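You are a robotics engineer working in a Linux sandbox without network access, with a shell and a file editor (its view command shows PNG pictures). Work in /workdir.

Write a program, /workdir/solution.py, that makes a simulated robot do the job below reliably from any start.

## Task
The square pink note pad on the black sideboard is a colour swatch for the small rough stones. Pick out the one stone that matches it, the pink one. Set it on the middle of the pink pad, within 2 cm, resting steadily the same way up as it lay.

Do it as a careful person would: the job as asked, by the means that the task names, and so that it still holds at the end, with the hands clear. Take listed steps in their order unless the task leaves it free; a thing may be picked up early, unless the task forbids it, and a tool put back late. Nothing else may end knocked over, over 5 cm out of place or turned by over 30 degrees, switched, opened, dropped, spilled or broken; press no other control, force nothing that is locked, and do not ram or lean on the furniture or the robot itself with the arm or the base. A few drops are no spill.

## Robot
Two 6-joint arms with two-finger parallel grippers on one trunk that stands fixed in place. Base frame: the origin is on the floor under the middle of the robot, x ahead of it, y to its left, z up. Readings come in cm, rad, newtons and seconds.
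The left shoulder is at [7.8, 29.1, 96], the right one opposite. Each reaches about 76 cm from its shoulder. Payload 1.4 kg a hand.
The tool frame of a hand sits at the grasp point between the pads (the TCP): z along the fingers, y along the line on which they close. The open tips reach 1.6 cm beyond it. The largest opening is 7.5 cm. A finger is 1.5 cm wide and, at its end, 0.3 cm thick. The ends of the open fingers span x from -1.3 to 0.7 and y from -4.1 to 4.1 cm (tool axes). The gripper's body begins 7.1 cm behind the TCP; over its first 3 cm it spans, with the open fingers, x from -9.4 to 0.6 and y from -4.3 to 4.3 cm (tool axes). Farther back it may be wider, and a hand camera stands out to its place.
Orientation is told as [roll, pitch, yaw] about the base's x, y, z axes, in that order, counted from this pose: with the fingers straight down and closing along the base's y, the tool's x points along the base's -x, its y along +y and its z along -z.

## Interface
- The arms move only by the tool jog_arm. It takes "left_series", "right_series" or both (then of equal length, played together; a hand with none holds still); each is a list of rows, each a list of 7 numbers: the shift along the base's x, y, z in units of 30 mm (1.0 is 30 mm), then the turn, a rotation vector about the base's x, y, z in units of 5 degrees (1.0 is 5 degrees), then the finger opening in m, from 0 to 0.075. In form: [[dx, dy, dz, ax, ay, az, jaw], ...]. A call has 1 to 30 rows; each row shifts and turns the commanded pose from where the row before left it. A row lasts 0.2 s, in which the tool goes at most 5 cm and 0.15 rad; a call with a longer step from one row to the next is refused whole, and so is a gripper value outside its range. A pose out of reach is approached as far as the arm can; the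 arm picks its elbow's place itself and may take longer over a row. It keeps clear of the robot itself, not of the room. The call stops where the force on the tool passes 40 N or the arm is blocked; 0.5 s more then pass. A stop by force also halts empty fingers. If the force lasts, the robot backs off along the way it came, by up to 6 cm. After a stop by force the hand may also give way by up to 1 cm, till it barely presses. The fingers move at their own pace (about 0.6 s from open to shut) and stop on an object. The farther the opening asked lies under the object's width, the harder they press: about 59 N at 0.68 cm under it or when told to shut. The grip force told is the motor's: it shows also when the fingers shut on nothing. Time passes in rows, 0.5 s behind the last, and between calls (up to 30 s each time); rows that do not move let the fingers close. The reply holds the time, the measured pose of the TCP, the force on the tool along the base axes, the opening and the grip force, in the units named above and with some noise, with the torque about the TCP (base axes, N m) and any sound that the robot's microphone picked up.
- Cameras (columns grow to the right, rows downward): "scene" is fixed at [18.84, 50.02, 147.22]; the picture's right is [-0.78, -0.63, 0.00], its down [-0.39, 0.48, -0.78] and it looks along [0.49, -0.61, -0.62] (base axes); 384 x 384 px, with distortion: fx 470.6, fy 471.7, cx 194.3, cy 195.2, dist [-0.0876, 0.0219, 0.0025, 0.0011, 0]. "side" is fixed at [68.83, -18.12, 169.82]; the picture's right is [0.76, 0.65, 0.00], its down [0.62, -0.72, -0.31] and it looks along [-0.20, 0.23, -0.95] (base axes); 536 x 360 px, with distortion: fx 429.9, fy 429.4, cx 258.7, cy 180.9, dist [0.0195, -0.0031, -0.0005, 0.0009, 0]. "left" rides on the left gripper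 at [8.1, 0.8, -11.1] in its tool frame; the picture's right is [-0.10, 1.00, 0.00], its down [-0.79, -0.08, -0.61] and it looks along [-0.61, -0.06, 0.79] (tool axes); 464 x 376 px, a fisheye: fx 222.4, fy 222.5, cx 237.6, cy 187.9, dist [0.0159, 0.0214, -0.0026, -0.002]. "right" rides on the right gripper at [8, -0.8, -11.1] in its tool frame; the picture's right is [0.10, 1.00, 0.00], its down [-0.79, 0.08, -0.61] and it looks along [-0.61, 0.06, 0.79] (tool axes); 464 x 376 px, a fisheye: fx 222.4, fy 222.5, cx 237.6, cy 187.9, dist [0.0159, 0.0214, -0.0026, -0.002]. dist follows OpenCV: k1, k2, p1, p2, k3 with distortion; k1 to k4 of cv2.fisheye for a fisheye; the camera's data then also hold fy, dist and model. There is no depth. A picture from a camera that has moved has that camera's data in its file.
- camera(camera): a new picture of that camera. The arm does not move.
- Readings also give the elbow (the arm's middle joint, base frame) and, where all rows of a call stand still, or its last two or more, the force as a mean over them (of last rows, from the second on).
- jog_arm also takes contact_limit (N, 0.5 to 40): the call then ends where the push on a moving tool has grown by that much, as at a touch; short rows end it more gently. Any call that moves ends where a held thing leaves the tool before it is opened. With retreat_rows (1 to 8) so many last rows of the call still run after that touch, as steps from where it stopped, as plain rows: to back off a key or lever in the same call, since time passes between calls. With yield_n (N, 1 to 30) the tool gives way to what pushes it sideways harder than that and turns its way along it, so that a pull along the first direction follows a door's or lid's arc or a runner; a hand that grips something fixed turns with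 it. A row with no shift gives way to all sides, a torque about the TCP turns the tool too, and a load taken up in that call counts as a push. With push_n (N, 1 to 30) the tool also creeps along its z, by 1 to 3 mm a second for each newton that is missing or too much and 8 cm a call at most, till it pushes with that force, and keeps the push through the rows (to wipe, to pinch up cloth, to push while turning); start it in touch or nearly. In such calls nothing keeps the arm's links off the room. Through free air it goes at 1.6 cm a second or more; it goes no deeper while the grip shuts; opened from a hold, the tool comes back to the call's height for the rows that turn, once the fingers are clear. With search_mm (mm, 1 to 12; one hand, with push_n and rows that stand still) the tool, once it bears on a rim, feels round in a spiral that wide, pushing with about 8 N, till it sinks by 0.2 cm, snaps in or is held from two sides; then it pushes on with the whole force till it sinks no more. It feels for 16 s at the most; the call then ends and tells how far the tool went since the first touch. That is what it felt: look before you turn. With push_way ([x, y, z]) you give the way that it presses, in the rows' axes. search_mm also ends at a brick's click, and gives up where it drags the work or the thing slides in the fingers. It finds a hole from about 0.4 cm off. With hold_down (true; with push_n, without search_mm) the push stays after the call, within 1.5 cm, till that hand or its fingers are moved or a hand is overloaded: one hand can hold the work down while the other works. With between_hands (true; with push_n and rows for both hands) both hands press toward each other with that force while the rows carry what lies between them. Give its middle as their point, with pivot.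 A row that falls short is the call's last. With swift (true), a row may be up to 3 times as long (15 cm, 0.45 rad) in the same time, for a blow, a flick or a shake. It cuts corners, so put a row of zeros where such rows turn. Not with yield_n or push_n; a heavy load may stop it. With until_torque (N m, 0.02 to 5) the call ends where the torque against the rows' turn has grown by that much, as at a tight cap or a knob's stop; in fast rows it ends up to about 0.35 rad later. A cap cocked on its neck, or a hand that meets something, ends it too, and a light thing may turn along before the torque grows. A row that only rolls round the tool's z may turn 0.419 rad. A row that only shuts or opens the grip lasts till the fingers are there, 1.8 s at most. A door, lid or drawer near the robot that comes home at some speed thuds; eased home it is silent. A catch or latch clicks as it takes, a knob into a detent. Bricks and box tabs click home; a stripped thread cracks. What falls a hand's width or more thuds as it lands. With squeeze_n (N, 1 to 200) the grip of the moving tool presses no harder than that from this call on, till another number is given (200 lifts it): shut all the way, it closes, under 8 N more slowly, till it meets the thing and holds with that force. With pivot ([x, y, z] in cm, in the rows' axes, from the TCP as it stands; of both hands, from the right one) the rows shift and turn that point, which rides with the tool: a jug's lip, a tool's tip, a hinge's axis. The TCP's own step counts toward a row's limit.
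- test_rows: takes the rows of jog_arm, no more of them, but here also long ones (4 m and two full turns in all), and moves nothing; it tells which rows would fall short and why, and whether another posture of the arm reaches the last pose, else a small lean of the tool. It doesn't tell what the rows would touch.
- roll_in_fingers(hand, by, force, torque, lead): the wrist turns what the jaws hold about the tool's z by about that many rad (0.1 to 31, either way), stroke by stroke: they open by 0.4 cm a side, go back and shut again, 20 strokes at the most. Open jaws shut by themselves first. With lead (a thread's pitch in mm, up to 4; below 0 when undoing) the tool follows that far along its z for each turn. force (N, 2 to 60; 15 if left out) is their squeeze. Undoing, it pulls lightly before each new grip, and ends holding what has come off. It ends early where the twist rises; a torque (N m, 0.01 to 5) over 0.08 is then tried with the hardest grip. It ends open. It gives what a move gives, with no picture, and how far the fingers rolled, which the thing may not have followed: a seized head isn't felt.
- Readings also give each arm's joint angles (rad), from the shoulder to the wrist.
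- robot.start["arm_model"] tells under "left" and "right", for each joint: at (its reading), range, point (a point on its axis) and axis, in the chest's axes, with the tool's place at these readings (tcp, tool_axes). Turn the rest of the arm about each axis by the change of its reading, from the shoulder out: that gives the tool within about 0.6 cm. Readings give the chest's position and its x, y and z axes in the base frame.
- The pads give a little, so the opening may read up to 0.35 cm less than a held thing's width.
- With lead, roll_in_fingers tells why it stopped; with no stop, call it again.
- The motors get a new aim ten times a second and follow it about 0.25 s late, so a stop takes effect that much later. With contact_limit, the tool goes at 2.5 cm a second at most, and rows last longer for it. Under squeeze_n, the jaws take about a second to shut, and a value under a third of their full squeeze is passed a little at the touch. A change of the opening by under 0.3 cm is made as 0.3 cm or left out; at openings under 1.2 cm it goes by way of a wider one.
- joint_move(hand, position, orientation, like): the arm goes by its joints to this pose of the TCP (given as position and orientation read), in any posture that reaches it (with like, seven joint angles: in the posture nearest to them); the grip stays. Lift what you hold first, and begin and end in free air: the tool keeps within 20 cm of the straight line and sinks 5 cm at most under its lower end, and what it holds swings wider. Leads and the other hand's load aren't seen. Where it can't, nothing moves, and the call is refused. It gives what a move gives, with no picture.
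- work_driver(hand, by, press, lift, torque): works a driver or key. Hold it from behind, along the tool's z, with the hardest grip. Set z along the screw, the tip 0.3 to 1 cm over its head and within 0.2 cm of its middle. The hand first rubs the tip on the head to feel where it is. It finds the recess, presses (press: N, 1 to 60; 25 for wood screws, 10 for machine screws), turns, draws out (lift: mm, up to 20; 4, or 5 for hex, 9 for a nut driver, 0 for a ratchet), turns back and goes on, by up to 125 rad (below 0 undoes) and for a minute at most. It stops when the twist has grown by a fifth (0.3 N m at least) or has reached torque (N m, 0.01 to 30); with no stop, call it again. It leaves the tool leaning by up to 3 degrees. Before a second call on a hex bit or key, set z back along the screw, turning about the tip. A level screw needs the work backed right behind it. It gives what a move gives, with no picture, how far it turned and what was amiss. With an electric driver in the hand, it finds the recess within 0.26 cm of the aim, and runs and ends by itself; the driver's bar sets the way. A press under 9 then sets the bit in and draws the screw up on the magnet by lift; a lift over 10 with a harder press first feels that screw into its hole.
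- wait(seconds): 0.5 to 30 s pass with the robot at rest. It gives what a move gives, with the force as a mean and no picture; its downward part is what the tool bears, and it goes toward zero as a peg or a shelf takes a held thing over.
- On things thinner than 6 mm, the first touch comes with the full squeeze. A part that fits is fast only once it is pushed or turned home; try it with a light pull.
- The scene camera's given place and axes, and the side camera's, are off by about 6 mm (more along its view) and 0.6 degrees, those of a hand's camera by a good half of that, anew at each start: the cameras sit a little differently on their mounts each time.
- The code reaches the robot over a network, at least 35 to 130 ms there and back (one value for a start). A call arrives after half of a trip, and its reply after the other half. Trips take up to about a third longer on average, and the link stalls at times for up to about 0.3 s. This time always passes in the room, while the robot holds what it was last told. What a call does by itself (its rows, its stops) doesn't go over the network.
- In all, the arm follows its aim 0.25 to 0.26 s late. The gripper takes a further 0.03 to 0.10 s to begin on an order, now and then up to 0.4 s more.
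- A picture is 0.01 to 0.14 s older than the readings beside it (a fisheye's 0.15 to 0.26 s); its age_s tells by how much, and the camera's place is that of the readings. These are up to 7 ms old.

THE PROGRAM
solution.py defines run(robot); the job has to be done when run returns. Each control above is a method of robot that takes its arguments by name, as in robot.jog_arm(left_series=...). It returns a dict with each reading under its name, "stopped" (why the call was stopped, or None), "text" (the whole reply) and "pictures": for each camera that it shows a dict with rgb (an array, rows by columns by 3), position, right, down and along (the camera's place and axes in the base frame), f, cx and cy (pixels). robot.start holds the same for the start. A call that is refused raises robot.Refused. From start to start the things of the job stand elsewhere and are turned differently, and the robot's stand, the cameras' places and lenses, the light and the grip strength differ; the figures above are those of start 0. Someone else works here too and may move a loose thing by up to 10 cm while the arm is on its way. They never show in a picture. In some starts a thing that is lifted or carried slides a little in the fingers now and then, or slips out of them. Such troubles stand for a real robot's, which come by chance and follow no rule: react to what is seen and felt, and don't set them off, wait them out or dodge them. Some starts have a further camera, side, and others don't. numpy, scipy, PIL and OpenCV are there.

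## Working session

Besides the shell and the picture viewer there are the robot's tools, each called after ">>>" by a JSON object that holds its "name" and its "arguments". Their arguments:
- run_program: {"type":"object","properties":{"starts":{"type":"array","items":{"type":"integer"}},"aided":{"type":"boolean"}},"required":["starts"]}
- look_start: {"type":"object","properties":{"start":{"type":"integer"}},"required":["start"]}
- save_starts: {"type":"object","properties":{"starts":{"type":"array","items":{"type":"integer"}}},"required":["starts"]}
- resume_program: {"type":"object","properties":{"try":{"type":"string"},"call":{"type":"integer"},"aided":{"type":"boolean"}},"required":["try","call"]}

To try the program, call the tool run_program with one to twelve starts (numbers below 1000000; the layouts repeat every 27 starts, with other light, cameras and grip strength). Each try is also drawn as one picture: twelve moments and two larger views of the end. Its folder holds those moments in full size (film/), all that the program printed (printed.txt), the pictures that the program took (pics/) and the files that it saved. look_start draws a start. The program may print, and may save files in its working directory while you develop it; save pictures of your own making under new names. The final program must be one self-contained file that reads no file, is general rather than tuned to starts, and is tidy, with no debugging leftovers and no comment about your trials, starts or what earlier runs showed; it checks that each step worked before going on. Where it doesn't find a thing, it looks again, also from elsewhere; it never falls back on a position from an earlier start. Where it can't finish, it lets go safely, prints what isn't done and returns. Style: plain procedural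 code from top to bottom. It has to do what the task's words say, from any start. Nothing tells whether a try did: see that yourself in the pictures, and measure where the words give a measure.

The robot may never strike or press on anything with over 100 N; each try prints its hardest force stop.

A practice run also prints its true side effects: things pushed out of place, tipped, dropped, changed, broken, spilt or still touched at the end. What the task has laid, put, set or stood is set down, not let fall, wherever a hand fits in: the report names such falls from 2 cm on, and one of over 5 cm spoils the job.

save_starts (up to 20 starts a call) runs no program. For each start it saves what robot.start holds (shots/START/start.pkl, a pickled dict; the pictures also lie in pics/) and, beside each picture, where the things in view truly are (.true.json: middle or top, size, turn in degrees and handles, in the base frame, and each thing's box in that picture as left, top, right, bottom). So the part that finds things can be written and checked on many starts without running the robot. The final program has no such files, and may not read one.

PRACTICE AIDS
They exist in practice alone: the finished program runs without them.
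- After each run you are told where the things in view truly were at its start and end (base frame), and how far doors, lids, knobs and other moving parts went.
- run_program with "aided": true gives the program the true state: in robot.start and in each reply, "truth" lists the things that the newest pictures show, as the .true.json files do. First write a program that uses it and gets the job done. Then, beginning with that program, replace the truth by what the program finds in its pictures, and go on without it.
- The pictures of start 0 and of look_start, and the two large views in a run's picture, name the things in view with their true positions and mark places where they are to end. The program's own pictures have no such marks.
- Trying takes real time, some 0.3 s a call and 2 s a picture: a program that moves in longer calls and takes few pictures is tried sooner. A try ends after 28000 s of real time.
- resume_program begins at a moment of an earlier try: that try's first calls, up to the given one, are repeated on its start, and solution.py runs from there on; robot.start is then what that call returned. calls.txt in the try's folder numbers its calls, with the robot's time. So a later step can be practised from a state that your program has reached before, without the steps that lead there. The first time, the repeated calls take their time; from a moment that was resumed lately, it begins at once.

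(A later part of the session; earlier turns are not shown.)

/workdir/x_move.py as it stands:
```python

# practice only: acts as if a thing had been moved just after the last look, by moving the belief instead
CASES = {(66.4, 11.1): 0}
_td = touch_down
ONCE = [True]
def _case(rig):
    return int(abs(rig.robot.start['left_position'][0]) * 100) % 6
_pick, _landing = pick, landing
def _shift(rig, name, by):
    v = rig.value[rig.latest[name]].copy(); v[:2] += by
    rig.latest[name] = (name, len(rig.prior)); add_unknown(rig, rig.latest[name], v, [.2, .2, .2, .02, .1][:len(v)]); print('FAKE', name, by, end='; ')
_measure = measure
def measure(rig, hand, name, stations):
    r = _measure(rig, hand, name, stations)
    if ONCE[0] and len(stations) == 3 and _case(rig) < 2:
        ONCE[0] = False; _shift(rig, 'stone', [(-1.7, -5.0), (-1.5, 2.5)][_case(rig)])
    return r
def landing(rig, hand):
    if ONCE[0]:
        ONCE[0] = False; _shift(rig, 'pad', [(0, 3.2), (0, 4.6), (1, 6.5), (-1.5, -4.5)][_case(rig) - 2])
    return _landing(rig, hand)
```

View /workdir/v/a.png

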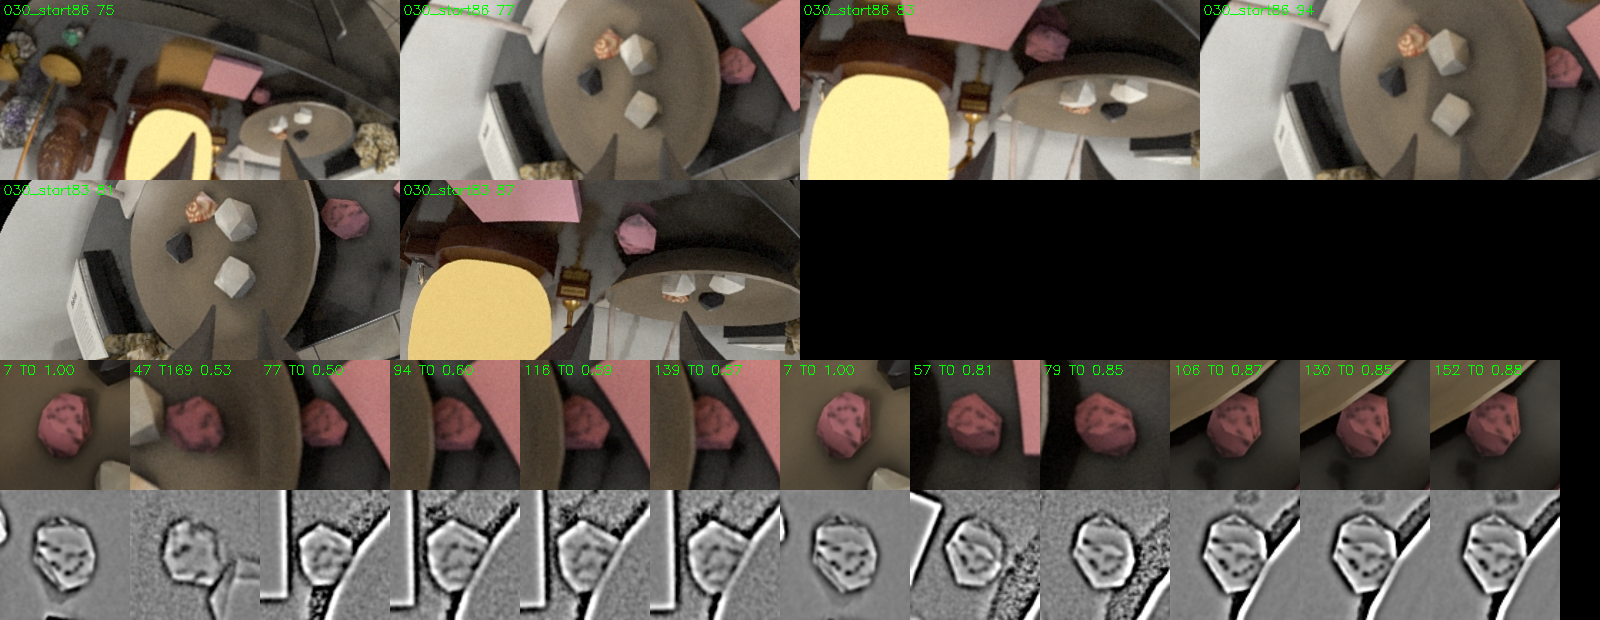

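```bash
cd /workdir && cat src/a_head.py src/b_geom.py src/e_move.py
```

```text
"""Takes the pink stone out of its dish and sets it on the middle of the pink note pad.

Lengths are in cm, headings and tilts in degrees. A pose is a pair (position, axes) with the
tool's axes as columns. A tilt counts from the fingers pointing straight down.
"""
from types import SimpleNamespace

import cv2
import numpy as np
from scipy import ndimage
from scipy.interpolate import griddata
from scipy.optimize import least_squares
from scipy.spatial.transform import Rotation

HANDS = ("left", "right")
UP = np.array([0.0, 0.0, 1.0])
FINGERS_DOWN = np.diag([-1.0, 1.0, -1.0])

# How far the readings may be from the truth (one standard deviation).
JOINT_DOUBT = np.radians([1.0, 3.0, 4.0, 4.0, 3.0, 3.0])
REST_DOUBT = 0.5  # of the fingertips' place, with the arm drawn in
PLAY_DOUBT = np.radians(0.15)  # of the first joint, anew at each stop
MOUNT_DOUBT = np.r_[np.radians([0.35] * 3), 0.35, 0.35, 0.6]
TOP_HEIGHT, TOP_DOUBT = 84.0, 8.0  # of a sideboard, before it has been measured

PINK = np.array([0.5, 0.24])  # log(R * B / G^2) and log(R / B)
PALEST_PINK = 0.18
# The least pinkness and the least share of its own brightness within a patch, and its worst mismatch.
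PAD_LIMITS = PALEST_PINK, 0.5, 0.8
STONE_LIMITS = 0.26, 0.15, 0.35

SHOULDER = np.eye(6)[1]  # picks out the joint that lowers the arm
SHOULDER_LEAD = np.radians(0.85)  # how far friction makes it trail its command
SKID = 0.3  # how far the fingertips slide outwards while they feel for a surface
ELBOW_SLACK = 0.5  # how much of the arm's full stretch is left unused

WORK_TILT = 50  # any flatter, and the hand's camera hangs lower than the fingertips
PAD_TILT = 58  # flatter fingers hold more surely; at the pad, the camera hangs clear of the sideboard
MOST_TIP = 13  # the stone may be set down tipped by this much and still settles as it lay
GRIP_BACK = 0.65  # slanting fingers cross the stone's middle this far beyond the grasp point
WIDE_OPEN = 6.0
FINGER_ROOM = 0.6  # on each side of the stone; wider fingers would land on its neighbours
SQUEEZE = 12  # N
RIM_LIFT = 4.5  # takes the stone and the fingertips over the rim of a shallow dish
MOST_GIVE = 0.2  # a grip whose width changes by more has let the stone turn in it
MOST_SHORT = 2.0  # a hand that ends farther short of the pad's middle hands over to the other
PAD_ROOM = 7.5  # from the pad's middle, a stone lies this far to be clear of it
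NEAR_ENOUGH = 1.4  # to the pad's middle: 2 cm are asked, less the error of measuring
OVER_YAW, OVER_TILT = 122, -42  # set down from the side like this, the stone gets a quarter turn over
SAME_FACE = 0.67  # the likeness of the markings from which on the same face counts as up
ROUNDS = 14

# ---------------------------------------------------------------- geometry

def unit(vectors):
    return vectors / np.linalg.norm(vectors, axis=-1, keepdims=True)


def turn(vector):
    return cv2.Rodrigues(np.asarray(vector, float))[0]


def level(heading):
    return turn(UP * np.radians(heading))[:, 0]


def tool_axes(heading, tilt, roll=0):
    return Rotation.from_euler("ZYZ", [heading, -tilt, -roll], degrees=True).as_matrix() @ FINGERS_DOWN


def arm_shape(start, hand):
    model = start["arm_model"][hand]
    chest, chest_axes = np.array(start["chest position"]), np.array(start["chest axes"])
    points = chest + np.array(model["point"]) @ chest_axes
    roll_way = np.array(model["axis"][6]) @ chest_axes
    base, shoulder, _, elbow, wrist, bow, roll = points
    cross = roll + roll_way * (roll_way @ (bow - roll))
    tcp = chest + np.array(model["tcp"]) @ chest_axes
    return SimpleNamespace(
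        base=np.r_[base[:2], shoulder[2]], shoulder=np.linalg.norm((shoulder - base)[:2]),
        upper=np.linalg.norm(elbow - shoulder), fore=np.linalg.norm(wrist - elbow),
        wrist=np.linalg.norm(cross - wrist), cross=np.array(model["tool_axes"]) @ chest_axes @ (cross - tcp))


def rest_pose(arm):
    return arm.base + [20, 0, 6], tool_axes(0, 0)


def before_arm(arm, place):
    """Whether a place lies ahead of an arm and roughly within its reach."""
    return place[0] > arm.base[0] + 15 and np.linalg.norm(place - arm.base) < 85


def posture(arm, pose):
    """The six joint axes at this pose of the tool, and how much farther the arm could stretch."""
    position, axes = pose
    cross = position + axes @ arm.cross
    out = unit((cross - arm.base) * [1, 1, 0])
    side = np.cross(UP, out)
    link = unit(axes[:, 2] - side * (side @ axes[:, 2]))
    wrist = cross - arm.wrist * link
    shoulder = arm.base + arm.shoulder * out
    span = np.linalg.norm(wrist - shoulder)
    line = (wrist - shoulder) / span
    along = min((span ** 2 + arm.upper ** 2 - arm.fore ** 2) / (2 * span), arm.upper)
    elbow = shoulder + along * line + np.sqrt(arm.upper ** 2 - along ** 2) * np.cross(line, side)
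    return SimpleNamespace(points=[arm.base, shoulder, elbow, wrist, cross, cross],
                           ways=[UP, side, side, side, np.cross(side, link), axes[:, 2]],
                           elbow=elbow, out=out, slack=arm.upper + arm.fore - span)


def drawn_in(arm, pose):
    """The pose, drawn towards the arm's base as far as it takes to keep the elbow bent."""
    joints = posture(arm, pose)
    return pose[0] - max(0.0, ELBOW_SLACK - joints.slack) * joints.out, pose[1]


def bend(joints, angles, pose):
    """Where a frame that rides on the hand gets to when the joints turn by these angles."""
    position, axes = pose
    for point, way, angle in zip(joints.points[::-1], joints.ways[::-1], angles[::-1]):
        rotation = turn(way * angle)
        position, axes = point + rotation @ (position - point), rotation @ axes
    return position, axes


def swung_up(arm, pose, by):
    """Where the tool gets to when the shoulder alone lifts it by so much."""
    joints = posture(arm, pose)
    return bend(joints, -by / np.linalg.norm((pose[0] - joints.points[1])[:2]) * SHOULDER, pose)


def pixel_rays(picture, pixels):
    """Unit rays through these pixels, in the camera's axes."""
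    focus = np.array([picture["f"], picture.get("fy", picture["f"])])
    flat = (np.asarray(pixels, float) - [picture["cx"], picture["cy"]]) / focus
    dist = np.array(picture.get("dist", np.zeros(5)), float)
    if picture.get("model") != "fisheye":
        flat = cv2.undistortPoints(flat[:, None], np.eye(3), dist)[:, 0]
        return unit(np.c_[flat, np.ones(len(flat))])
    angle = radius = np.linalg.norm(flat, axis=1) + 1e-9
    for _ in range(8):
        angle = radius / np.polyval(np.r_[dist[3::-1], 1], angle ** 2)
    return np.c_[flat * (np.sin(angle) / radius)[:, None], np.cos(angle)]


def all_rays(picture):
    shape = picture["rgb"].shape[:2]
    return pixel_rays(picture, np.indices(shape)[::-1].reshape(2, -1).T).reshape(*shape, 3)


def meet_level(camera, rays, height):
    """Where a camera's rays meet the level plane at this height."""
    position, axes = camera
    rays = rays @ axes.T
    return position + rays * (position[2] - height) / np.maximum(-rays[..., 2:], 1e-3)


# ---------------------------------------------------------------- moves

def jog(rig, hand, poses, still=2, **options):
    """Commands the hand through these poses. Tells whether it got through them."""
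    rows, jaw = [], [rig.jaw[hand] / 100]
    for position, axes in poses:
        last_position, last_axes = rig.command[hand]
        rotation = Rotation.from_matrix(axes @ last_axes.T).as_rotvec(degrees=True)
        rows.append(((position - last_position) / 3).tolist() + (rotation / 5).tolist() + jaw)
        rig.command[hand] = position, axes
    rig.reading = rig.robot.jog_arm(**{hand + "_series": rows + [[0.0] * 6 + jaw] * still}, **options)
    if rig.reading["stopped"] or "out of reach" in rig.reading["text"]:
        rig.command[hand] = read_pose(rig, hand)
        return False
    return True


def move(rig, hand, pose, step=2.0):
    """Goes straight to a true pose. The shoulder's command leads by as much as the joint trails it."""
    arm = rig.arms[hand]
    start, start_axes = read_pose(rig, hand)
    end, end_axes = as_read(rig, hand, pose)
    rotation = Rotation.from_matrix(end_axes @ start_axes.T).as_rotvec()
    count = int(np.clip(max(np.linalg.norm(end - start) / step, np.linalg.norm(rotation) / 0.06) + 1, 2, 28))
    poses, elbow = [], posture(arm, (start, start_axes)).elbow
    for share in (1 - np.cos(np.linspace(0, np.pi, count + 1)[1:])) / 2:
        between = drawn_in(arm, (start + share * (end - start), turn(share * rotation) @ start_axes))
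        joints = posture(arm, between)
        poses.append(bend(joints, SHOULDER_LEAD * np.sign(elbow[2] - joints.elbow[2]) * SHOULDER, between))
        elbow = joints.elbow
    return jog(rig, hand, poses)


def settle(rig, hand, pose, step=1.5, close=0.3):
    """Goes to a true pose and takes up what the soft joints leave. Tells whether it got near."""
    position, axes = pose
    aim = position.copy()
    for _ in range(4):
        move(rig, hand, (aim, axes), step)
        miss = position - true_pose(rig, hand)[0]
        if rig.reading["stopped"] or not close < np.linalg.norm(miss) < 3:
            break
        aim += 0.8 * miss
    return not rig.reading["stopped"] and np.linalg.norm(miss) < close + 0.5


def rise(rig, hand, by):
    return settle(rig, hand, swung_up(rig.arms[hand], true_pose(rig, hand), by), close=0.5)


def touch_down(rig, hand, pose):
    """Lowers the tool till it rests on something, as is due at this pose. Tells how much higher it did.

    The forces read are too rough to feel a touch, but the tool then stops following its command.
    The shoulder alone does the lowering, so that no other joint's friction can feign that.
    """
    arm = rig.arms[hand]
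    settle(rig, hand, swung_up(arm, pose, 2.0), 0.7)
    first_height = height = read_pose(rig, hand)[0][2]
    free_lag = 2.4
    while not rig.reading["stopped"] and rig.command[hand][0][2] > as_read(rig, hand, pose)[0][2] - 5.5:
        jog(rig, hand, [swung_up(arm, rig.command[hand], -0.45)], still=3)
        last_height, height = height, read_pose(rig, hand)[0][2]
        lag = height - rig.command[hand][0][2]
        if height < min(last_height - 0.25, first_height - 0.7):
            free_lag = max(lag, 0.0)
        elif lag > max(free_lag, 1.0) + 0.9:
            jog(rig, hand, [swung_up(arm, rig.command[hand], lag - free_lag + 0.6)])
            return true_pose(rig, hand)[0][2] - pose[0][2]
    return np.inf


def set_jaw(rig, hand, opening):
    rig.jaw[hand] = opening
    jog(rig, hand, [], still=7, squeeze_n=SQUEEZE)


def heading_to(rig, hand, place):
    x, y, _ = place - rig.arms[hand].base
    return np.degrees(np.arctan2(y, x))


def least_tilt(rig, hand, place, tilt=0, roll=0):
    """The tilt, from the given one on, at which the hand reaches a place. Above 75 it does not."""
    arm, heading = rig.arms[hand], heading_to(rig, hand, place)
    while tilt <= 75 and posture(arm, as_read(rig, hand, (place, tool_axes(heading, tilt, roll)))).slack < ELBOW_SLACK:
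        tilt += 1
    return tilt


def within_reach(rig, hand, place, tilt, towards):
    """Draws a place, at its height, towards another one till the hand reaches it at this tilt."""
    for drawn in np.linspace(place, np.r_[towards[:2], place[2]], 300):
        if least_tilt(rig, hand, drawn, tilt) == tilt:
            break
    return drawn


def pose_by(rig, hand, place, back, above, tilt, swing=0, roll=0):
    """A pose that faces a place from so far back and above, swung inwards about the arm's base."""
    base = rig.arms[hand].base
    heading, roll = heading_to(rig, hand, place) - swing * np.sign(base[1]), roll * np.sign(base[1])
    position = base + (np.linalg.norm((place - base)[:2]) - back) * level(heading)
    position[2] = place[2] + above
    return position, tool_axes(heading, least_tilt(rig, hand, position, tilt, roll), roll)


def park(rig, hand):
    """Draws a hand back before its own shoulder, clear of the furniture and of the other arm."""
    base = rig.arms[hand].base
    position, axes = true_pose(rig, hand)
    if np.linalg.norm(position - rest_pose(rig.arms[hand])[0]) < 3:
        return
    if position[2] < base[2] + 2:
        move(rig, hand, (np.r_[position[:2] - 4 * level(heading_to(rig, hand, position))[:2], base[2] + 3], axes))
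    move(rig, hand, rest_pose(rig.arms[hand]))
```

```bash
cd /workdir && cat src/f_job.py src/z_dev.py; cat src/x_move.py; cat build.sh
```

```text
# ---------------------------------------------------------------- the job

def search(rig, hand, name):
    """Looks for a thing anywhere: round about with the hand's camera, then with the fixed ones."""
    base = rig.arms[hand].base
    for heading in np.array([35, 15, 55, -5]) * -np.sign(base[1]):
        move(rig, hand, (base + 36 * level(heading) + 9 * UP, tool_axes(heading, 45)))
        view = take_view(rig, hand)
        if name == "stone":
            spot(rig, view, "pad", sought=False)
        if spot(rig, view, name, np.inf):
            return
    park(rig, hand)
    if not any(spot(rig, take_view(rig, camera), name, np.inf) for camera in rig.fixed_cameras):
        raise RuntimeError(f"the {name} is not to be seen")


def measure(rig, hand, name, stations):
    """Looks at a thing from these stations in turn, and anew if it has moved or none of them shows it.

    A station is given as for pose_by. The last view that shows the thing is returned.
    """
    for extra in range(5):
        key, showing = rig.latest[name], None
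        for back, above, tilt, swing, roll in stations:
            rig.jaw[hand] = WIDE_OPEN / 2 if roll else WIDE_OPEN
            move(rig, hand, pose_by(rig, hand, where(rig, name), back + extra, above + extra, tilt, swing, roll))
            view = take_view(rig, hand)
            if name == "stone" and (roll or above > 12 or off_middle(rig, where(rig, "stone")) > 9):
                spot(rig, view, "pad", sought=False)
            if spot(rig, view, name):
                showing = view
            else:
                search(rig, hand, name)
            if name == "pad":
                spot(rig, view, "stone", sought=False)
            if rig.latest[name] != key:
                break
        if showing and rig.latest[name] == key:
            return showing
    raise RuntimeError(f"the {name} cannot be made out well enough")


def survey(rig, hand):
    """Measures the stone and the pad from high up. A stone at the pad's edge would spoil its outline."""
    measure(rig, hand, "stone", [(15, 17, 30, 0, 0)])
    if not 2.5 < off_middle(rig, where(rig, "stone")) < 9:
        measure(rig, hand, "pad", [(9, 14, 36, 0, 0)])


def top_face(rig, hand):
    """Rolls the wrist to bring its camera right over the stone, and maps the face that lies up."""
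    view = measure(rig, hand, "stone", [(-2, 7, 40, 8, 105)])
    return markings(view.picture, true_camera(view, rig.value), where(rig, "stone"))


def jaw_width(rig, hand):
    return rig.reading[hand + "_gripper_width"]


def holds(rig, hand):
    slipped = "left the tool" in (rig.reading["stopped"] or "")
    return rig.jaw[hand] == 0 and 1.2 < jaw_width(rig, hand) < 4.6 and not slipped


def pick(rig, hand):
    """Takes the stone low by its sides. Tells whether the fingers have it."""
    measure(rig, hand, "stone", [(8, 12, 30, 16, 0), (0, 8, WORK_TILT, 9, 0), (0, 7.5, WORK_TILT, 0, 0)])
    stone = where(rig, "stone")
    if off_middle(rig, stone) < 5:
        tilt, rig.jaw[hand] = PAD_TILT, WIDE_OPEN
    else:
        tilt = WORK_TILT - 8 * (rig.failures % 3)  # steeper fingers need less room
        rig.jaw[hand] = rig.sights[-1].width + 2 * FINGER_ROOM
    tilt = least_tilt(rig, hand, stone + 0.7 * UP, tilt)
    if tilt > 75:
        raise RuntimeError("the stone lies out of reach")
    early = touch_down(rig, hand, pose_by(rig, hand, stone, SKID + GRIP_BACK, 0.7, tilt))
    if early > 1.1:
        return False
    set_jaw(rig, hand, 0)
    position, axes = true_pose(rig, hand)
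    rig.grip = SimpleNamespace(pose=(position, axes), tilt=tilt, width=jaw_width(rig, hand),
                               offset=(stone - position) @ axes * [1, 0, 1])
    return holds(rig, hand)


def turned_landing(rig, hand):
    """The tool's pose that sets the stone on the pad a quarter turn over, if this hand reaches it."""
    pad, arm = where(rig, "pad"), rig.arms[hand]
    heading = heading_to(rig, hand, pad)
    axes = tool_axes(heading - OVER_YAW * np.sign(arm.base[1]), OVER_TILT)
    place = pad + 2.1 * UP - axes @ rig.grip.offset
    short = max(0, ELBOW_SLACK - posture(arm, as_read(rig, hand, (place, axes))).slack)
    return (place - short * level(heading), axes) if short < MOST_SHORT else None


def landing(rig, hand):
    """The tool's pose that sets the stone on the pad's middle.

    If this hand cannot get near enough, the stone goes beside the pad, for the other hand to take on.
    """
    pad, grip = where(rig, "pad"), rig.grip
    heading = heading_to(rig, hand, pad)
    aim = pad + 1.7 * UP - tool_axes(heading, grip.tilt) @ grip.offset * [1, 1, 0] - SKID * level(heading)
    place = within_reach(rig, hand, aim, grip.tilt + MOST_TIP, rig.arms[hand].base)
    if np.linalg.norm(place - aim) > MOST_SHORT:
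        beside = aim - UP + PAD_ROOM * unit((grip.pose[0] - aim) * [1, 1, 0])
        place = within_reach(rig, hand, beside, grip.tilt + 3, grip.pose[0])
    return pose_by(rig, hand, place, 0, 0, grip.tilt)


def deliver(rig, hand):
    """Carries the stone low to the pad, wherever that lies by then, and lowers it. Tells whether it rests."""
    if not rise(rig, hand, RIM_LIFT) or not holds(rig, hand):
        return False
    origin = rig.grip.pose[0]
    height = origin[2] + RIM_LIFT
    for _ in range(4):
        key = rig.latest["pad"]
        above = within_reach(rig, hand, np.r_[where(rig, "pad")[:2], height], WORK_TILT + 3, origin)
        if not settle(rig, hand, pose_by(rig, hand, above, 0, 0, WORK_TILT), 1.3, 0.8) or not holds(rig, hand):
            return False
        view = take_view(rig, hand)
        if not pink_in_fingers(view):
            return False
        if not spot(rig, view, "pad"):
            height += 2
        elif rig.latest["pad"] == key:
            turned = turned_landing(rig, hand) if rig.upset else None
            early = touch_down(rig, hand, turned or landing(rig, hand))
            return early < 1.6 and holds(rig, hand)
    return False


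def put_back(rig, hand):
    """Lowers the stone again where it was taken from."""
    above = swung_up(rig.arms[hand], rig.grip.pose, RIM_LIFT)
    rise(rig, hand, max(above[0][2] - true_pose(rig, hand)[0][2], 0))
    move(rig, hand, above, 1.0)
    if holds(rig, hand):
        touch_down(rig, hand, rig.grip.pose)


def let_go(rig, hand):
    if rig.jaw[hand] == 0:
        set_jaw(rig, hand, max(jaw_width(rig, hand), 2.5) + 2.5 * FINGER_ROOM)
    rise(rig, hand, 6)


def transfer(rig, hand):
    """One try at bringing the stone to the pad. It ends with the hand open and lifted."""
    picked = pick(rig, hand)
    stone = where(rig, "stone")
    if picked and not deliver(rig, hand) and holds(rig, hand):
        put_back(rig, hand)
    if not holds(rig, hand) or abs(jaw_width(rig, hand) - rig.grip.width) > MOST_GIVE:
        rig.upset = True  # another face may now be up
    rig.failures = 0 if picked else rig.failures + 1
    if picked:
        position, axes = true_pose(rig, hand)
        stone = np.r_[(position + axes @ rig.grip.offset)[:2], stone[2]]
    if off_middle(rig, stone) < 4:
        stone = np.r_[stone[:2], where(rig, "pad")[2] + 0.9]
        new_place(rig, "pad", rig.value[rig.latest["pad"]].copy(), spread=0.5)  # a touch may have shifted it
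    new_place(rig, "stone", stone, 0.3 if holds(rig, hand) else 0.6)
    let_go(rig, hand)


def done(rig):
    return not rig.upset and off_middle(rig, where(rig, "stone")) < NEAR_ENOUGH


def do_job(rig):
    for name in ("pad", "stone"):
        views = (take_view(rig, camera, rig.robot.start["pictures"][camera]) for camera in rig.fixed_cameras)
        if not any(spot(rig, view, name) for view in views):
            search(rig, "left", name)
    hand = first_face = None
    for _ in range(ROUNDS):
        nearest, other = sorted(HANDS, key=lambda side: np.linalg.norm(where(rig, "stone") - rig.arms[side].base))
        if hand != nearest:
            hand = nearest
            park(rig, other)
            survey(rig, hand)
        face = top_face(rig, hand)
        if first_face is None:
            first_face = face
        elif rig.upset:
            rig.upset = likeness(first_face, face) < SAME_FACE
        if done(rig):
            return
        transfer(rig, hand)
        survey(rig, hand)
        if done(rig):
            return
    raise RuntimeError(f"the stone lies {off_middle(rig, where(rig, 'stone')):.1f} cm from the pad's middle"
                       + (", and maybe not the way up that it lay" if rig.upset else ""))


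def run(robot):
    rig = new_rig(robot)
    try:
        do_job(rig)
    except Exception as trouble:  # whatever it is, the hands still have to let go and draw back
        print("Not done: the pink stone is not set on the pad as asked;", trouble)
    for hand in HANDS:
        if holds(rig, hand):
            put_back(rig, hand)
            let_go(rig, hand)
        park(rig, hand)

import pickle, time, traceback
np.set_printoptions(precision=2, suppress=True, linewidth=200)
LOG = []
_run = run
class Tap:
    def __init__(s, robot): s._r = robot; s.start = robot.start; s.Refused = robot.Refused; s.T = {}
    def __getattr__(s, n):
        def f(**k):
            r = getattr(s._r, n)(**k)
            import sys
            fr = sys._getframe(1); st = []
            while fr and fr.f_code.co_name != 'run': st.append(fr.f_code.co_name); fr = fr.f_back
            LOG.append(dict(call=n, args=k, reply=r, stack='/'.join(st[::-1]), value=dict(RIG[0].value) if RIG else None, latest=dict(RIG[0].latest) if RIG else None, command=dict(RIG[0].command)))
            return r
        return f
RIG = []
_new = new_rig
def new_rig(robot):
    RIG[:] = [_new(robot)]; return RIG[0]
_note = note_sight
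def note_sight(rig, name, sight, sought):
    m, k = rig.misfit, rig.latest.get(name); ok = _note(rig, name, sight, sought)
    LOG.append(dict(call='note', name=name, key=rig.latest[name], dm=rig.misfit - m, value=dict(rig.value), camera=sight.view.camera + ('' if ok else ' DROP')))
    if k and k != rig.latest[name]: print('MOVED', name, where(rig, name) - rig.value[k][:3], 't', rig.reading['clock'], end='; ')
    return ok
_mark = markings
def markings(picture, camera, stone):
    LOG.append(dict(call='note', name='face', picture=picture, camera=camera, stone=stone.copy()))
    t = [t for t in RIG[0].reading.get("truth", []) if t["name"] == "rhodonite stone"]
    if t and RIG[0].upset: print('T%d' % t[0]['tilt'], end=' ')
    return _mark(picture, camera, stone)
def _say(fn, fmt):
    g = globals()[fn]
    def f(*a, **k):
        r = g(*a, **k); t = fmt(r, *a, **k)
        if t: print(t, end='; ')
        return r
    globals()[fn] = f
_say('touch_down', lambda r, rig, hand, pose: '%s down %.1f' % (hand[0], r))
_say('pick', lambda r, rig, hand: '' if r else 'NO GRIP')
_say('deliver', lambda r, rig, hand: '' if r else 'UNDELIVERED ' + ('held' if holds(rig, hand) else 'LOST'))
_say('turned_landing', lambda r, rig, hand: 'turn' if r else 'no turn')
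_say('likeness', lambda r, a, b: 'like %.2f' % r)
_say('search', lambda r, rig, hand, name: 'SEARCHED ' + name)
_say('pink_in_fingers', lambda r, view: '' if r else 'NOT PINK')
_say('survey', lambda r, rig, hand: '%s off %.1f\n' % (hand[0], off_middle(rig, where(rig, 'stone'))))
def run(robot):
    try: _run(Tap(robot))
    except Exception: traceback.print_exc(); print(traceback.format_exc()[-600:])
    pickle.dump((robot.start, LOG), open('log.pkl', 'wb'))
cat src/[a-y]_*.py > final.py
if [ "$1" = final ]; then cp final.py solution.py; else cat final.py $1 src/z_dev.py > solution.py; fi
python -m py_compile solution.pycat: src/x_move.py: No such file or directory
```

```bash
cd /workdir && cat src/c_see.py src/d_est.py
```

```text
# ---------------------------------------------------------------- pictures

def colours(picture):
    """How pink, how warm and how bright each pixel is, the first two against the picture's cast."""
    rgb = cv2.GaussianBlur(picture["rgb"].astype(np.float32), (0, 0), 0.8)
    red, green, blue = np.moveaxis(np.log(rgb + 8), 2, 0)
    plain = (rgb.max(axis=2) < 245) & (rgb.min(axis=2) >= min(25, np.median(rgb.min(axis=2))))
    pink, warm = red + blue - 2 * green, red - blue
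    return pink - np.median(pink[plain]), warm - np.median(warm[plain]), rgb[..., 0]


def outline(mask):
    """The pixels round the largest piece of a mask."""
    pieces = cv2.findContours(mask.astype(np.uint8), cv2.RETR_EXTERNAL, cv2.CHAIN_APPROX_NONE)[0]
    return max(pieces, key=cv2.contourArea)[:, 0]


def peak(score):
    return np.array(np.unravel_index(score.argmax(), score.shape)[::-1])


def cut_short(patch, hidden):
    return (ndimage.binary_dilation(patch, iterations=2) & hidden).any()


def pink_patches(picture, least_pink, least_bright, worst_match, hidden=False):
    """Outlines of the pink patches, less their mirror image in the gloss, the best match first."""
    pink, warm, bright = colours(picture)
    pink = np.where(hidden, 0, pink)
    bleached = np.interp(bright, [235, 250], [1.0, 0.4])
    mask = (pink > least_pink * bleached) & (warm < 0.8 * pink + 0.2) & (bright > 20)
    labels, _ = ndimage.label(ndimage.binary_opening(mask, np.ones((3, 3))))
    patches = []
    for label in np.flatnonzero(np.bincount(labels.ravel()) >= 20)[1:]:
        patch = labels == label
        around = ndimage.binary_dilation(patch, iterations=4) & ~ndimage.binary_dilation(patch, iterations=2)
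        patch &= bright > least_bright * np.percentile(bright[patch], 80)
        off_tint = np.linalg.norm([np.median(pink[patch]), np.median(warm[patch])] - PINK)
        dimness = max(0.0, 0.6 - np.median(bright[patch]) / np.median(bright))
        mismatch = off_tint + max(0.0, np.percentile(pink[around], 75)) + dimness / 2
        if cut_short(patch, hidden):  # its surround tells nothing then, so the tint has to be the truer
            mismatch = 2.2 * off_tint
        pixels = outline(patch)
        if mismatch < worst_match and pixels.min() > 0 and (pixels < np.array(patch.shape[::-1]) - 1).all():
            patches.append((mismatch, pixels))
    return [pixels for _, pixels in sorted(patches, key=lambda patch: patch[0])]


def pad_insets(rays, camera, pad, shine, reach):
    """How far inside the pad's top each pixel's ray passes, and inside the pad with its mirror image.

    Both maps are shifted, by so many pixels at most, to where the picture shines pinkest.
    """
    offsets = [(meet_level(camera, rays, pad[2] - depth) - pad[:3]) @ turn(UP * pad[3]) for depth in (0, 1, 2)]
    insets = pad[4] / 2 - np.abs(np.array(offsets)[..., :2]).max(axis=3)
    top, whole = insets[0], insets.max(axis=0)
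    template = np.float32(top > 0) - ((-1.5 < whole) & (whole < 0))
    if not template.any():
        return top, whole
    match = cv2.matchTemplate(np.pad(shine, reach, "edge"), template, cv2.TM_CCORR)
    return [ndimage.shift(inset, peak(match)[::-1] - reach, order=0, mode="nearest") for inset in (top, whole)]


def traced(picture, middle, radius):
    """The outline of a roundish thing, given roughly its middle and its radius in pixels."""
    size, reach = 80, 2.2
    zoom = size / (2 * reach * radius)
    spans = np.linalg.norm(np.indices((size, size)) - size / 2, axis=0) / (zoom * radius)
    seeds = np.select([spans < 0.7, spans < 1.2, spans < 1.8], [cv2.GC_FGD, cv2.GC_PR_FGD, cv2.GC_PR_BGD], cv2.GC_BGD)
    for _ in range(2):
        crop = cv2.warpAffine(picture["rgb"], np.c_[zoom * np.eye(2), size / 2 - zoom * middle], (size, size),
                              flags=cv2.INTER_CUBIC, borderMode=cv2.BORDER_REPLICATE)
        labels = cv2.grabCut(crop, seeds.astype(np.uint8), None, None, None, 3, cv2.GC_INIT_WITH_MASK)[0]
        inside = ndimage.binary_opening(np.isin(labels, [cv2.GC_FGD, cv2.GC_PR_FGD]), iterations=3)
        pixels = middle + (outline(inside) - size / 2) / zoom
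        middle = pixels.mean(axis=0)
    return pixels


def completed(picture, pixels, hidden, radius):
    """An outline, traced anew about the disc that fits it best if the hidden region has cut it short."""
    cover = cv2.fillPoly(np.float32(hidden) - 1, [pixels], 1)
    if not cut_short(cover > 0, hidden):
        return pixels
    disc = cv2.getStructuringElement(cv2.MORPH_ELLIPSE, (2 * round(radius) + 1,) * 2)
    return traced(picture, peak(cv2.filter2D(cover, -1, np.float32(disc))), radius)


def rim_score(bright, inside, radius, scale):
    """How well each pixel inside a region is the middle of a disc that is sharply darker than its surround."""
    slopes = np.array(np.gradient(np.log(bright + 8))) * scale * inside
    steepness = np.linalg.norm(slopes, axis=0) + 1e-6
    slopes *= np.clip(steepness / 0.3 - 1, 0, 1) / steepness
    reach = int(1.6 * radius * scale) + 1
    ways = np.mgrid[-reach:reach + 1, -reach:reach + 1] / scale
    spans = np.linalg.norm(ways, axis=0) + 1e-6
    ring = np.exp(-((spans - radius) / 0.35) ** 2)
    return inside * sum(cv2.filter2D(slope, -1, way / spans * ring / ring.sum()) for slope, way in zip(slopes, ways))


def stone_patches(picture, camera, pad, radius):
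    """Outlines of what may be the stone, given the pad's place.

    Beside the pad it shows by its colour. On the pad, pink on pink, it shows by the sharp dark rim
    round its foot.
    """
    pink, _, bright = colours(picture)
    pinkish = (pink > PALEST_PINK) & (bright > 20)
    rays = all_rays(picture)
    scale = picture["f"] / np.linalg.norm(pad[:3] - camera[0])
    inset, whole = pad_insets(rays, camera, pad, pinkish * bright, int(2.5 * scale))
    top, hidden = inset > 0.5, whole > -0.3
    if pinkish[top].sum() <= top.sum() / 2:
        return pink_patches(picture, *STONE_LIMITS)
    found = [completed(picture, pixels, hidden, radius * scale)
             for pixels in pink_patches(picture, *STONE_LIMITS, hidden)]
    score = pinkish * rim_score(bright, top, radius, scale)
    if score.max() > 0.1:
        column, row = foot = peak(score)
        ray, up = rays[row, column], UP @ camera[1]
        middle = foot + 0.35 * radius * scale * (up - ray * (up @ ray))[:2]
        found.insert(0 if score.max() > 0.2 else len(found), traced(picture, middle, radius * scale))
    return found


def face_on(rays, camera):
    """An outline as seen along its middle: that view's axes (sideways, up, ahead) and its points."""
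    ahead = unit(rays.mean(axis=0))
    sideways = unit(np.cross(ahead, UP @ camera[1]))
    frame = np.array([sideways, np.cross(sideways, ahead), ahead])
    points = rays @ frame.T
    return frame, (points[:, :2] / points[:, 2:]).astype(np.float32)


def stone_shape(rays, camera, height):
    """Takes an outline for that of a stone whose middle is at this height, if its size allows."""
    frame, points = face_on(rays, camera)
    hull = cv2.moments(cv2.convexHull(points))
    if cv2.contourArea(points) <= 0.7 * hull["m00"]:
        return None
    ray = unit(np.array([hull["m10"], hull["m01"], hull["m00"]]) @ frame)
    place = meet_level(camera, ray, height)
    distance = np.linalg.norm(place - camera[0])
    short, long = sorted(distance * np.array(cv2.minAreaRect(points)[1]))
    if not (short > 1.2 and 1.8 < long < 5.5):
        return None
    return SimpleNamespace(guess=place, ray=ray, doubt=0.15, width=distance * np.ptp(points[:, 0]),
                           radius=distance * np.sqrt(hull["m00"] / np.pi))


def pad_shape(rays, camera, height):
    """Takes an outline for that of a square pad whose top is at this height, if its size allows.

    The pad is told by planes through the camera that graze its far and side edges, since
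    its flanks and their mirror image blur the near ones.
    """
    frame, points = face_on(rays, camera)
    top = meet_level(camera, rays, height)[:, :2].astype(np.float32)
    middle, sides, yaw = cv2.minAreaRect(top)
    width = np.ptp(points[:, 0]) * np.linalg.norm(np.r_[middle, height] - camera[0])
    whole = cv2.contourArea(points) > 0.78 * cv2.contourArea(cv2.convexHull(points))
    if not (whole and 5.5 < width < 14 and min(sides) > 4.5):
        return None
    angles = np.linspace(0, np.pi, 9)
    ways = np.c_[np.cos(angles), np.sin(angles)]
    planes = unit(np.c_[ways, -(points @ ways.T).max(axis=0)] @ frame)
    return SimpleNamespace(guess=np.r_[middle, height, np.radians(yaw), min(sides)], planes=planes, doubt=0.12)


def pad_corners(pad):
    angles = pad[3] + np.pi / 4 + np.pi / 2 * np.arange(4)
    return pad[:3] + pad[4] / np.sqrt(2) * np.c_[np.cos(angles), np.sin(angles), np.zeros(4)]


def markings(picture, camera, stone):
    """A map of the fine light and dark marks on a stone's top, from a picture taken above it."""
    spots = (meet_level(camera, all_rays(picture), stone[2] + 0.6) - stone)[..., :2]
    near = np.abs(spots).max(axis=2) < 3.5
    shades = np.log(picture["rgb"][near, 0] + 8.0)
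    chart = griddata(spots[near], shades, tuple(np.mgrid[-3:3:91j, -3:3:91j]), fill_value=shades.mean())
    return (ndimage.gaussian_filter(chart, 0.6) - ndimage.gaussian_filter(chart, 2.7)).astype(np.float32)


def likeness(first, second):
    """How well the middle of one such map matches the other, turned, scaled and shifted to suit. The most is 1."""
    middle = first[30:-30, 30:-30]
    disc = cv2.getStructuringElement(cv2.MORPH_ELLIPSE, middle.shape)
    warps = (cv2.getRotationMatrix2D((45, 45), angle, zoom)
             for angle in range(0, 360, 5) for zoom in np.geomspace(0.82, 1.22, 5))
    charts = (cv2.warpAffine(second, warp, second.shape, flags=cv2.INTER_CUBIC)[13:-13, 13:-13] for warp in warps)
    return max(np.nanmax(cv2.matchTemplate(chart, middle, cv2.TM_CCOEFF_NORMED, mask=disc)) for chart in charts)


# ---------------------------------------------------------------- where things are

def new_rig(robot):
    """All that is known: the readings, the commands, and the unknowns with the sights that fix them."""
    start = robot.start
    rig = SimpleNamespace(
        robot=robot, reading=start, arms={hand: arm_shape(start, hand) for hand in HANDS},
        fixed_cameras=[camera for camera in ("scene", "side") if camera in start["pictures"]],
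        jaw={hand: min(start[hand + "_gripper_width"], 7.5) for hand in HANDS},
        prior={}, value={}, sights=[], misfit=0.0, latest={}, failures=0, grip=None, upset=False)
    rig.command = {hand: read_pose(rig, hand) for hand in HANDS}
    for camera in rig.fixed_cameras:
        add_unknown(rig, camera, np.zeros(6), MOUNT_DOUBT)
    for hand in HANDS:
        add_unknown(rig, hand, np.zeros(6), 0.55 * MOUNT_DOUBT)
        add_unknown(rig, hand + " joints", np.zeros(6), JOINT_DOUBT)
    return rig


def add_unknown(rig, key, guess, doubt):
    rig.prior[key] = np.array([guess, doubt], float)
    rig.value[key] = np.array(guess, float)


def where(rig, name):
    return rig.value[rig.latest[name]][:3]


def new_place(rig, name, guess, height_doubt=1.0, spread=20.0):
    """Begins anew on a thing's place. Its height and size are kept once they have been measured."""
    doubt = np.array([spread, spread, TOP_DOUBT, 0.5, 1.5][:len(guess)])
    if sum(sight.key[0] == name for sight in rig.sights) > 2:
        doubt[2] = height_doubt
        if name == "pad":
            guess[4], doubt[2], doubt[4] = rig.value[rig.latest[name]][4], 0.1, 0.1
    rig.latest[name] = (name, len(rig.prior))
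    add_unknown(rig, rig.latest[name], guess, doubt)


def off_middle(rig, place):
    return np.linalg.norm((place - where(rig, "pad"))[:2])


def read_pose(rig, hand):
    axes = Rotation.from_euler("xyz", rig.reading[hand + "_orientation"]).as_matrix() @ FINGERS_DOWN
    return np.array(rig.reading[hand + "_position"], float), axes


def true_pose(rig, hand):
    pose = read_pose(rig, hand)
    return bend(posture(rig.arms[hand], pose), rig.value[hand + " joints"], pose)


def as_read(rig, hand, pose):
    """What the readings show when the tool truly has this pose."""
    return bend(posture(rig.arms[hand], pose), -rig.value[hand + " joints"], pose)


def true_camera(view, value):
    (position, axes), mount = view.pose, value[view.camera]
    pose = position + axes @ mount[3:], axes @ turn(mount[:3])
    if not view.joints:
        return pose
    play = np.r_[value[view.key], np.zeros(5)][:6]
    return bend(view.joints, value[view.camera + " joints"] + play, pose)


def sight_errors(sight, value):
    """How far a sight is from what these values would show, in standard deviations."""
    position, axes = true_camera(sight.view, value)
    thing = value[sight.key]
    distance = np.linalg.norm(thing[:3] - position)
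    if sight.key[0] == "stone":
        return (unit(thing - position) @ axes - sight.ray) / np.hypot(sight.doubt / distance, 0.002)
    gaps = unit(pad_corners(thing) - position) @ axes @ sight.planes.T
    return gaps.max(axis=0) / np.hypot(sight.doubt / distance, 0.004)


def adjust(rig, sights):
    """The joint offsets, camera mounts and places that fit these sights best, and the misfit left."""
    means, doubts = np.hstack(list(rig.prior.values()))
    cuts = np.cumsum([prior.shape[1] for prior in rig.prior.values()])[:-1]
    rest = {hand: (posture(arm, rest_pose(arm)), rest_pose(arm)) for hand, arm in rig.arms.items()}

    def values(steps):
        return dict(zip(rig.prior, np.split(means + doubts * steps, cuts)))

    def errors(steps):
        value = values(steps)
        at_rest = [bend(joints, value[hand + " joints"], pose)[0] - pose[0] for hand, (joints, pose) in rest.items()]
        seen = [sight_errors(sight, value) for sight in sights]
        return np.concatenate([steps, np.ravel(at_rest) / REST_DOUBT, *seen])

    fit = least_squares(errors, (np.hstack([rig.value[key] for key in rig.prior]) - means) / doubts,
                        ftol=1e-3, max_nfev=20)
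    return values(fit.x), 2 * fit.cost


def note_sight(rig, name, sight, sought):
    """Adds a sight, and tells whether it did.

    If it does not fit the earlier ones, a thing that was sought has moved and gets a new place,
    while a glimpse in passing is dropped.
    """
    if name in rig.latest:
        sight.key = rig.latest[name]
        value, misfit = adjust(rig, rig.sights + [sight])
        if misfit < rig.misfit + (50 if sought else 15):
            rig.sights.append(sight)
            rig.value, rig.misfit = value, misfit
            return True
    if sought:
        new_place(rig, name, sight.guess)
        sight.key = rig.latest[name]
        rig.sights.append(sight)
        rig.value, rig.misfit = adjust(rig, rig.sights)
    return sought


def take_view(rig, camera, picture=None):
    picture = picture or rig.robot.camera(camera=camera)["pictures"][camera]
    pose = np.array(picture["position"]), np.array([picture["right"], picture["down"], picture["along"]]).T
    view = SimpleNamespace(camera=camera, picture=picture, pose=pose, joints=None, key=("view", len(rig.prior)))
    if camera in HANDS:
        view.tool, view.jaw = read_pose(rig, camera), rig.jaw[camera]
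        view.joints = posture(rig.arms[camera], view.tool)
        rolled = abs(view.tool[1][2, 1]) > 0.4  # the wrist then sags in another way
        play = JOINT_DOUBT / 2 if rolled else [PLAY_DOUBT]
        add_unknown(rig, view.key, np.zeros(len(play)), play)
    return view


def behind_fingers(view, rays):
    """Whether the hand that bears the camera may hide some of these rays."""
    if not view.joints:
        return False
    (position, axes), (tool, tool_frame) = view.pose, view.tool
    origin, rays = (position - tool) @ tool_frame, rays @ axes.T @ tool_frame
    crossing = origin + rays * (origin[0] - 0.7) / np.maximum(-rays[:, :1], 1e-3)
    aside, along = np.abs(crossing[:, 1]), crossing[:, 2]
    return ((along < 2.2) & (aside < 6) & ((aside > view.jaw / 2 - 0.5) | (along < -2))).any()


def pink_in_fingers(view):
    """Whether what shows between the fingertips is pink."""
    (position, axes), (tool, tool_frame) = view.pose, view.tool
    way = (tool + tool_frame @ [0.3, 0, 0.6] - position) @ axes
    between = all_rays(view.picture) @ unit(way) > np.cos(1.0 / np.linalg.norm(way))
    return np.percentile(colours(view.picture)[0][between], 75) > STONE_LIMITS[0]


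def outlines(rig, view, name):
    """What may be the stone or the pad in a view, the likeliest first."""
    if name == "pad":
        return pink_patches(view.picture, *PAD_LIMITS)
    radii = [sight.radius for sight in rig.sights if sight.key[0] == "stone"]
    if not radii:
        return pink_patches(view.picture, *STONE_LIMITS)
    return stone_patches(view.picture, true_camera(view, rig.value), rig.value[rig.latest["pad"]], np.median(radii))


def spot(rig, view, name, within=14.0, sought=True):
    """Looks for the stone or the pad in a view, so far from its last place at most, and notes the sight.

    What shows close to the last place goes first.
    """
    camera = true_camera(view, rig.value)
    last = where(rig, name) if name in rig.latest else None
    shape_of = stone_shape if name == "stone" else pad_shape
    sights = []
    for pixels in outlines(rig, view, name):
        rays = pixel_rays(view.picture, pixels)
        sight = shape_of(rays, camera, TOP_HEIGHT if last is None else last[2])
        if sight is None or behind_fingers(view, rays):
            continue
        sight.view, sight.shift = view, 0.0 if last is None else np.linalg.norm(sight.guess[:3] - last)
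        if sight.shift < within and any(before_arm(arm, sight.guess[:3]) for arm in rig.arms.values()):
            sights.append(sight)
    return bool(sights) and note_sight(rig, name, min(sights, key=lambda sight: sight.shift > 3.5), sought)
```

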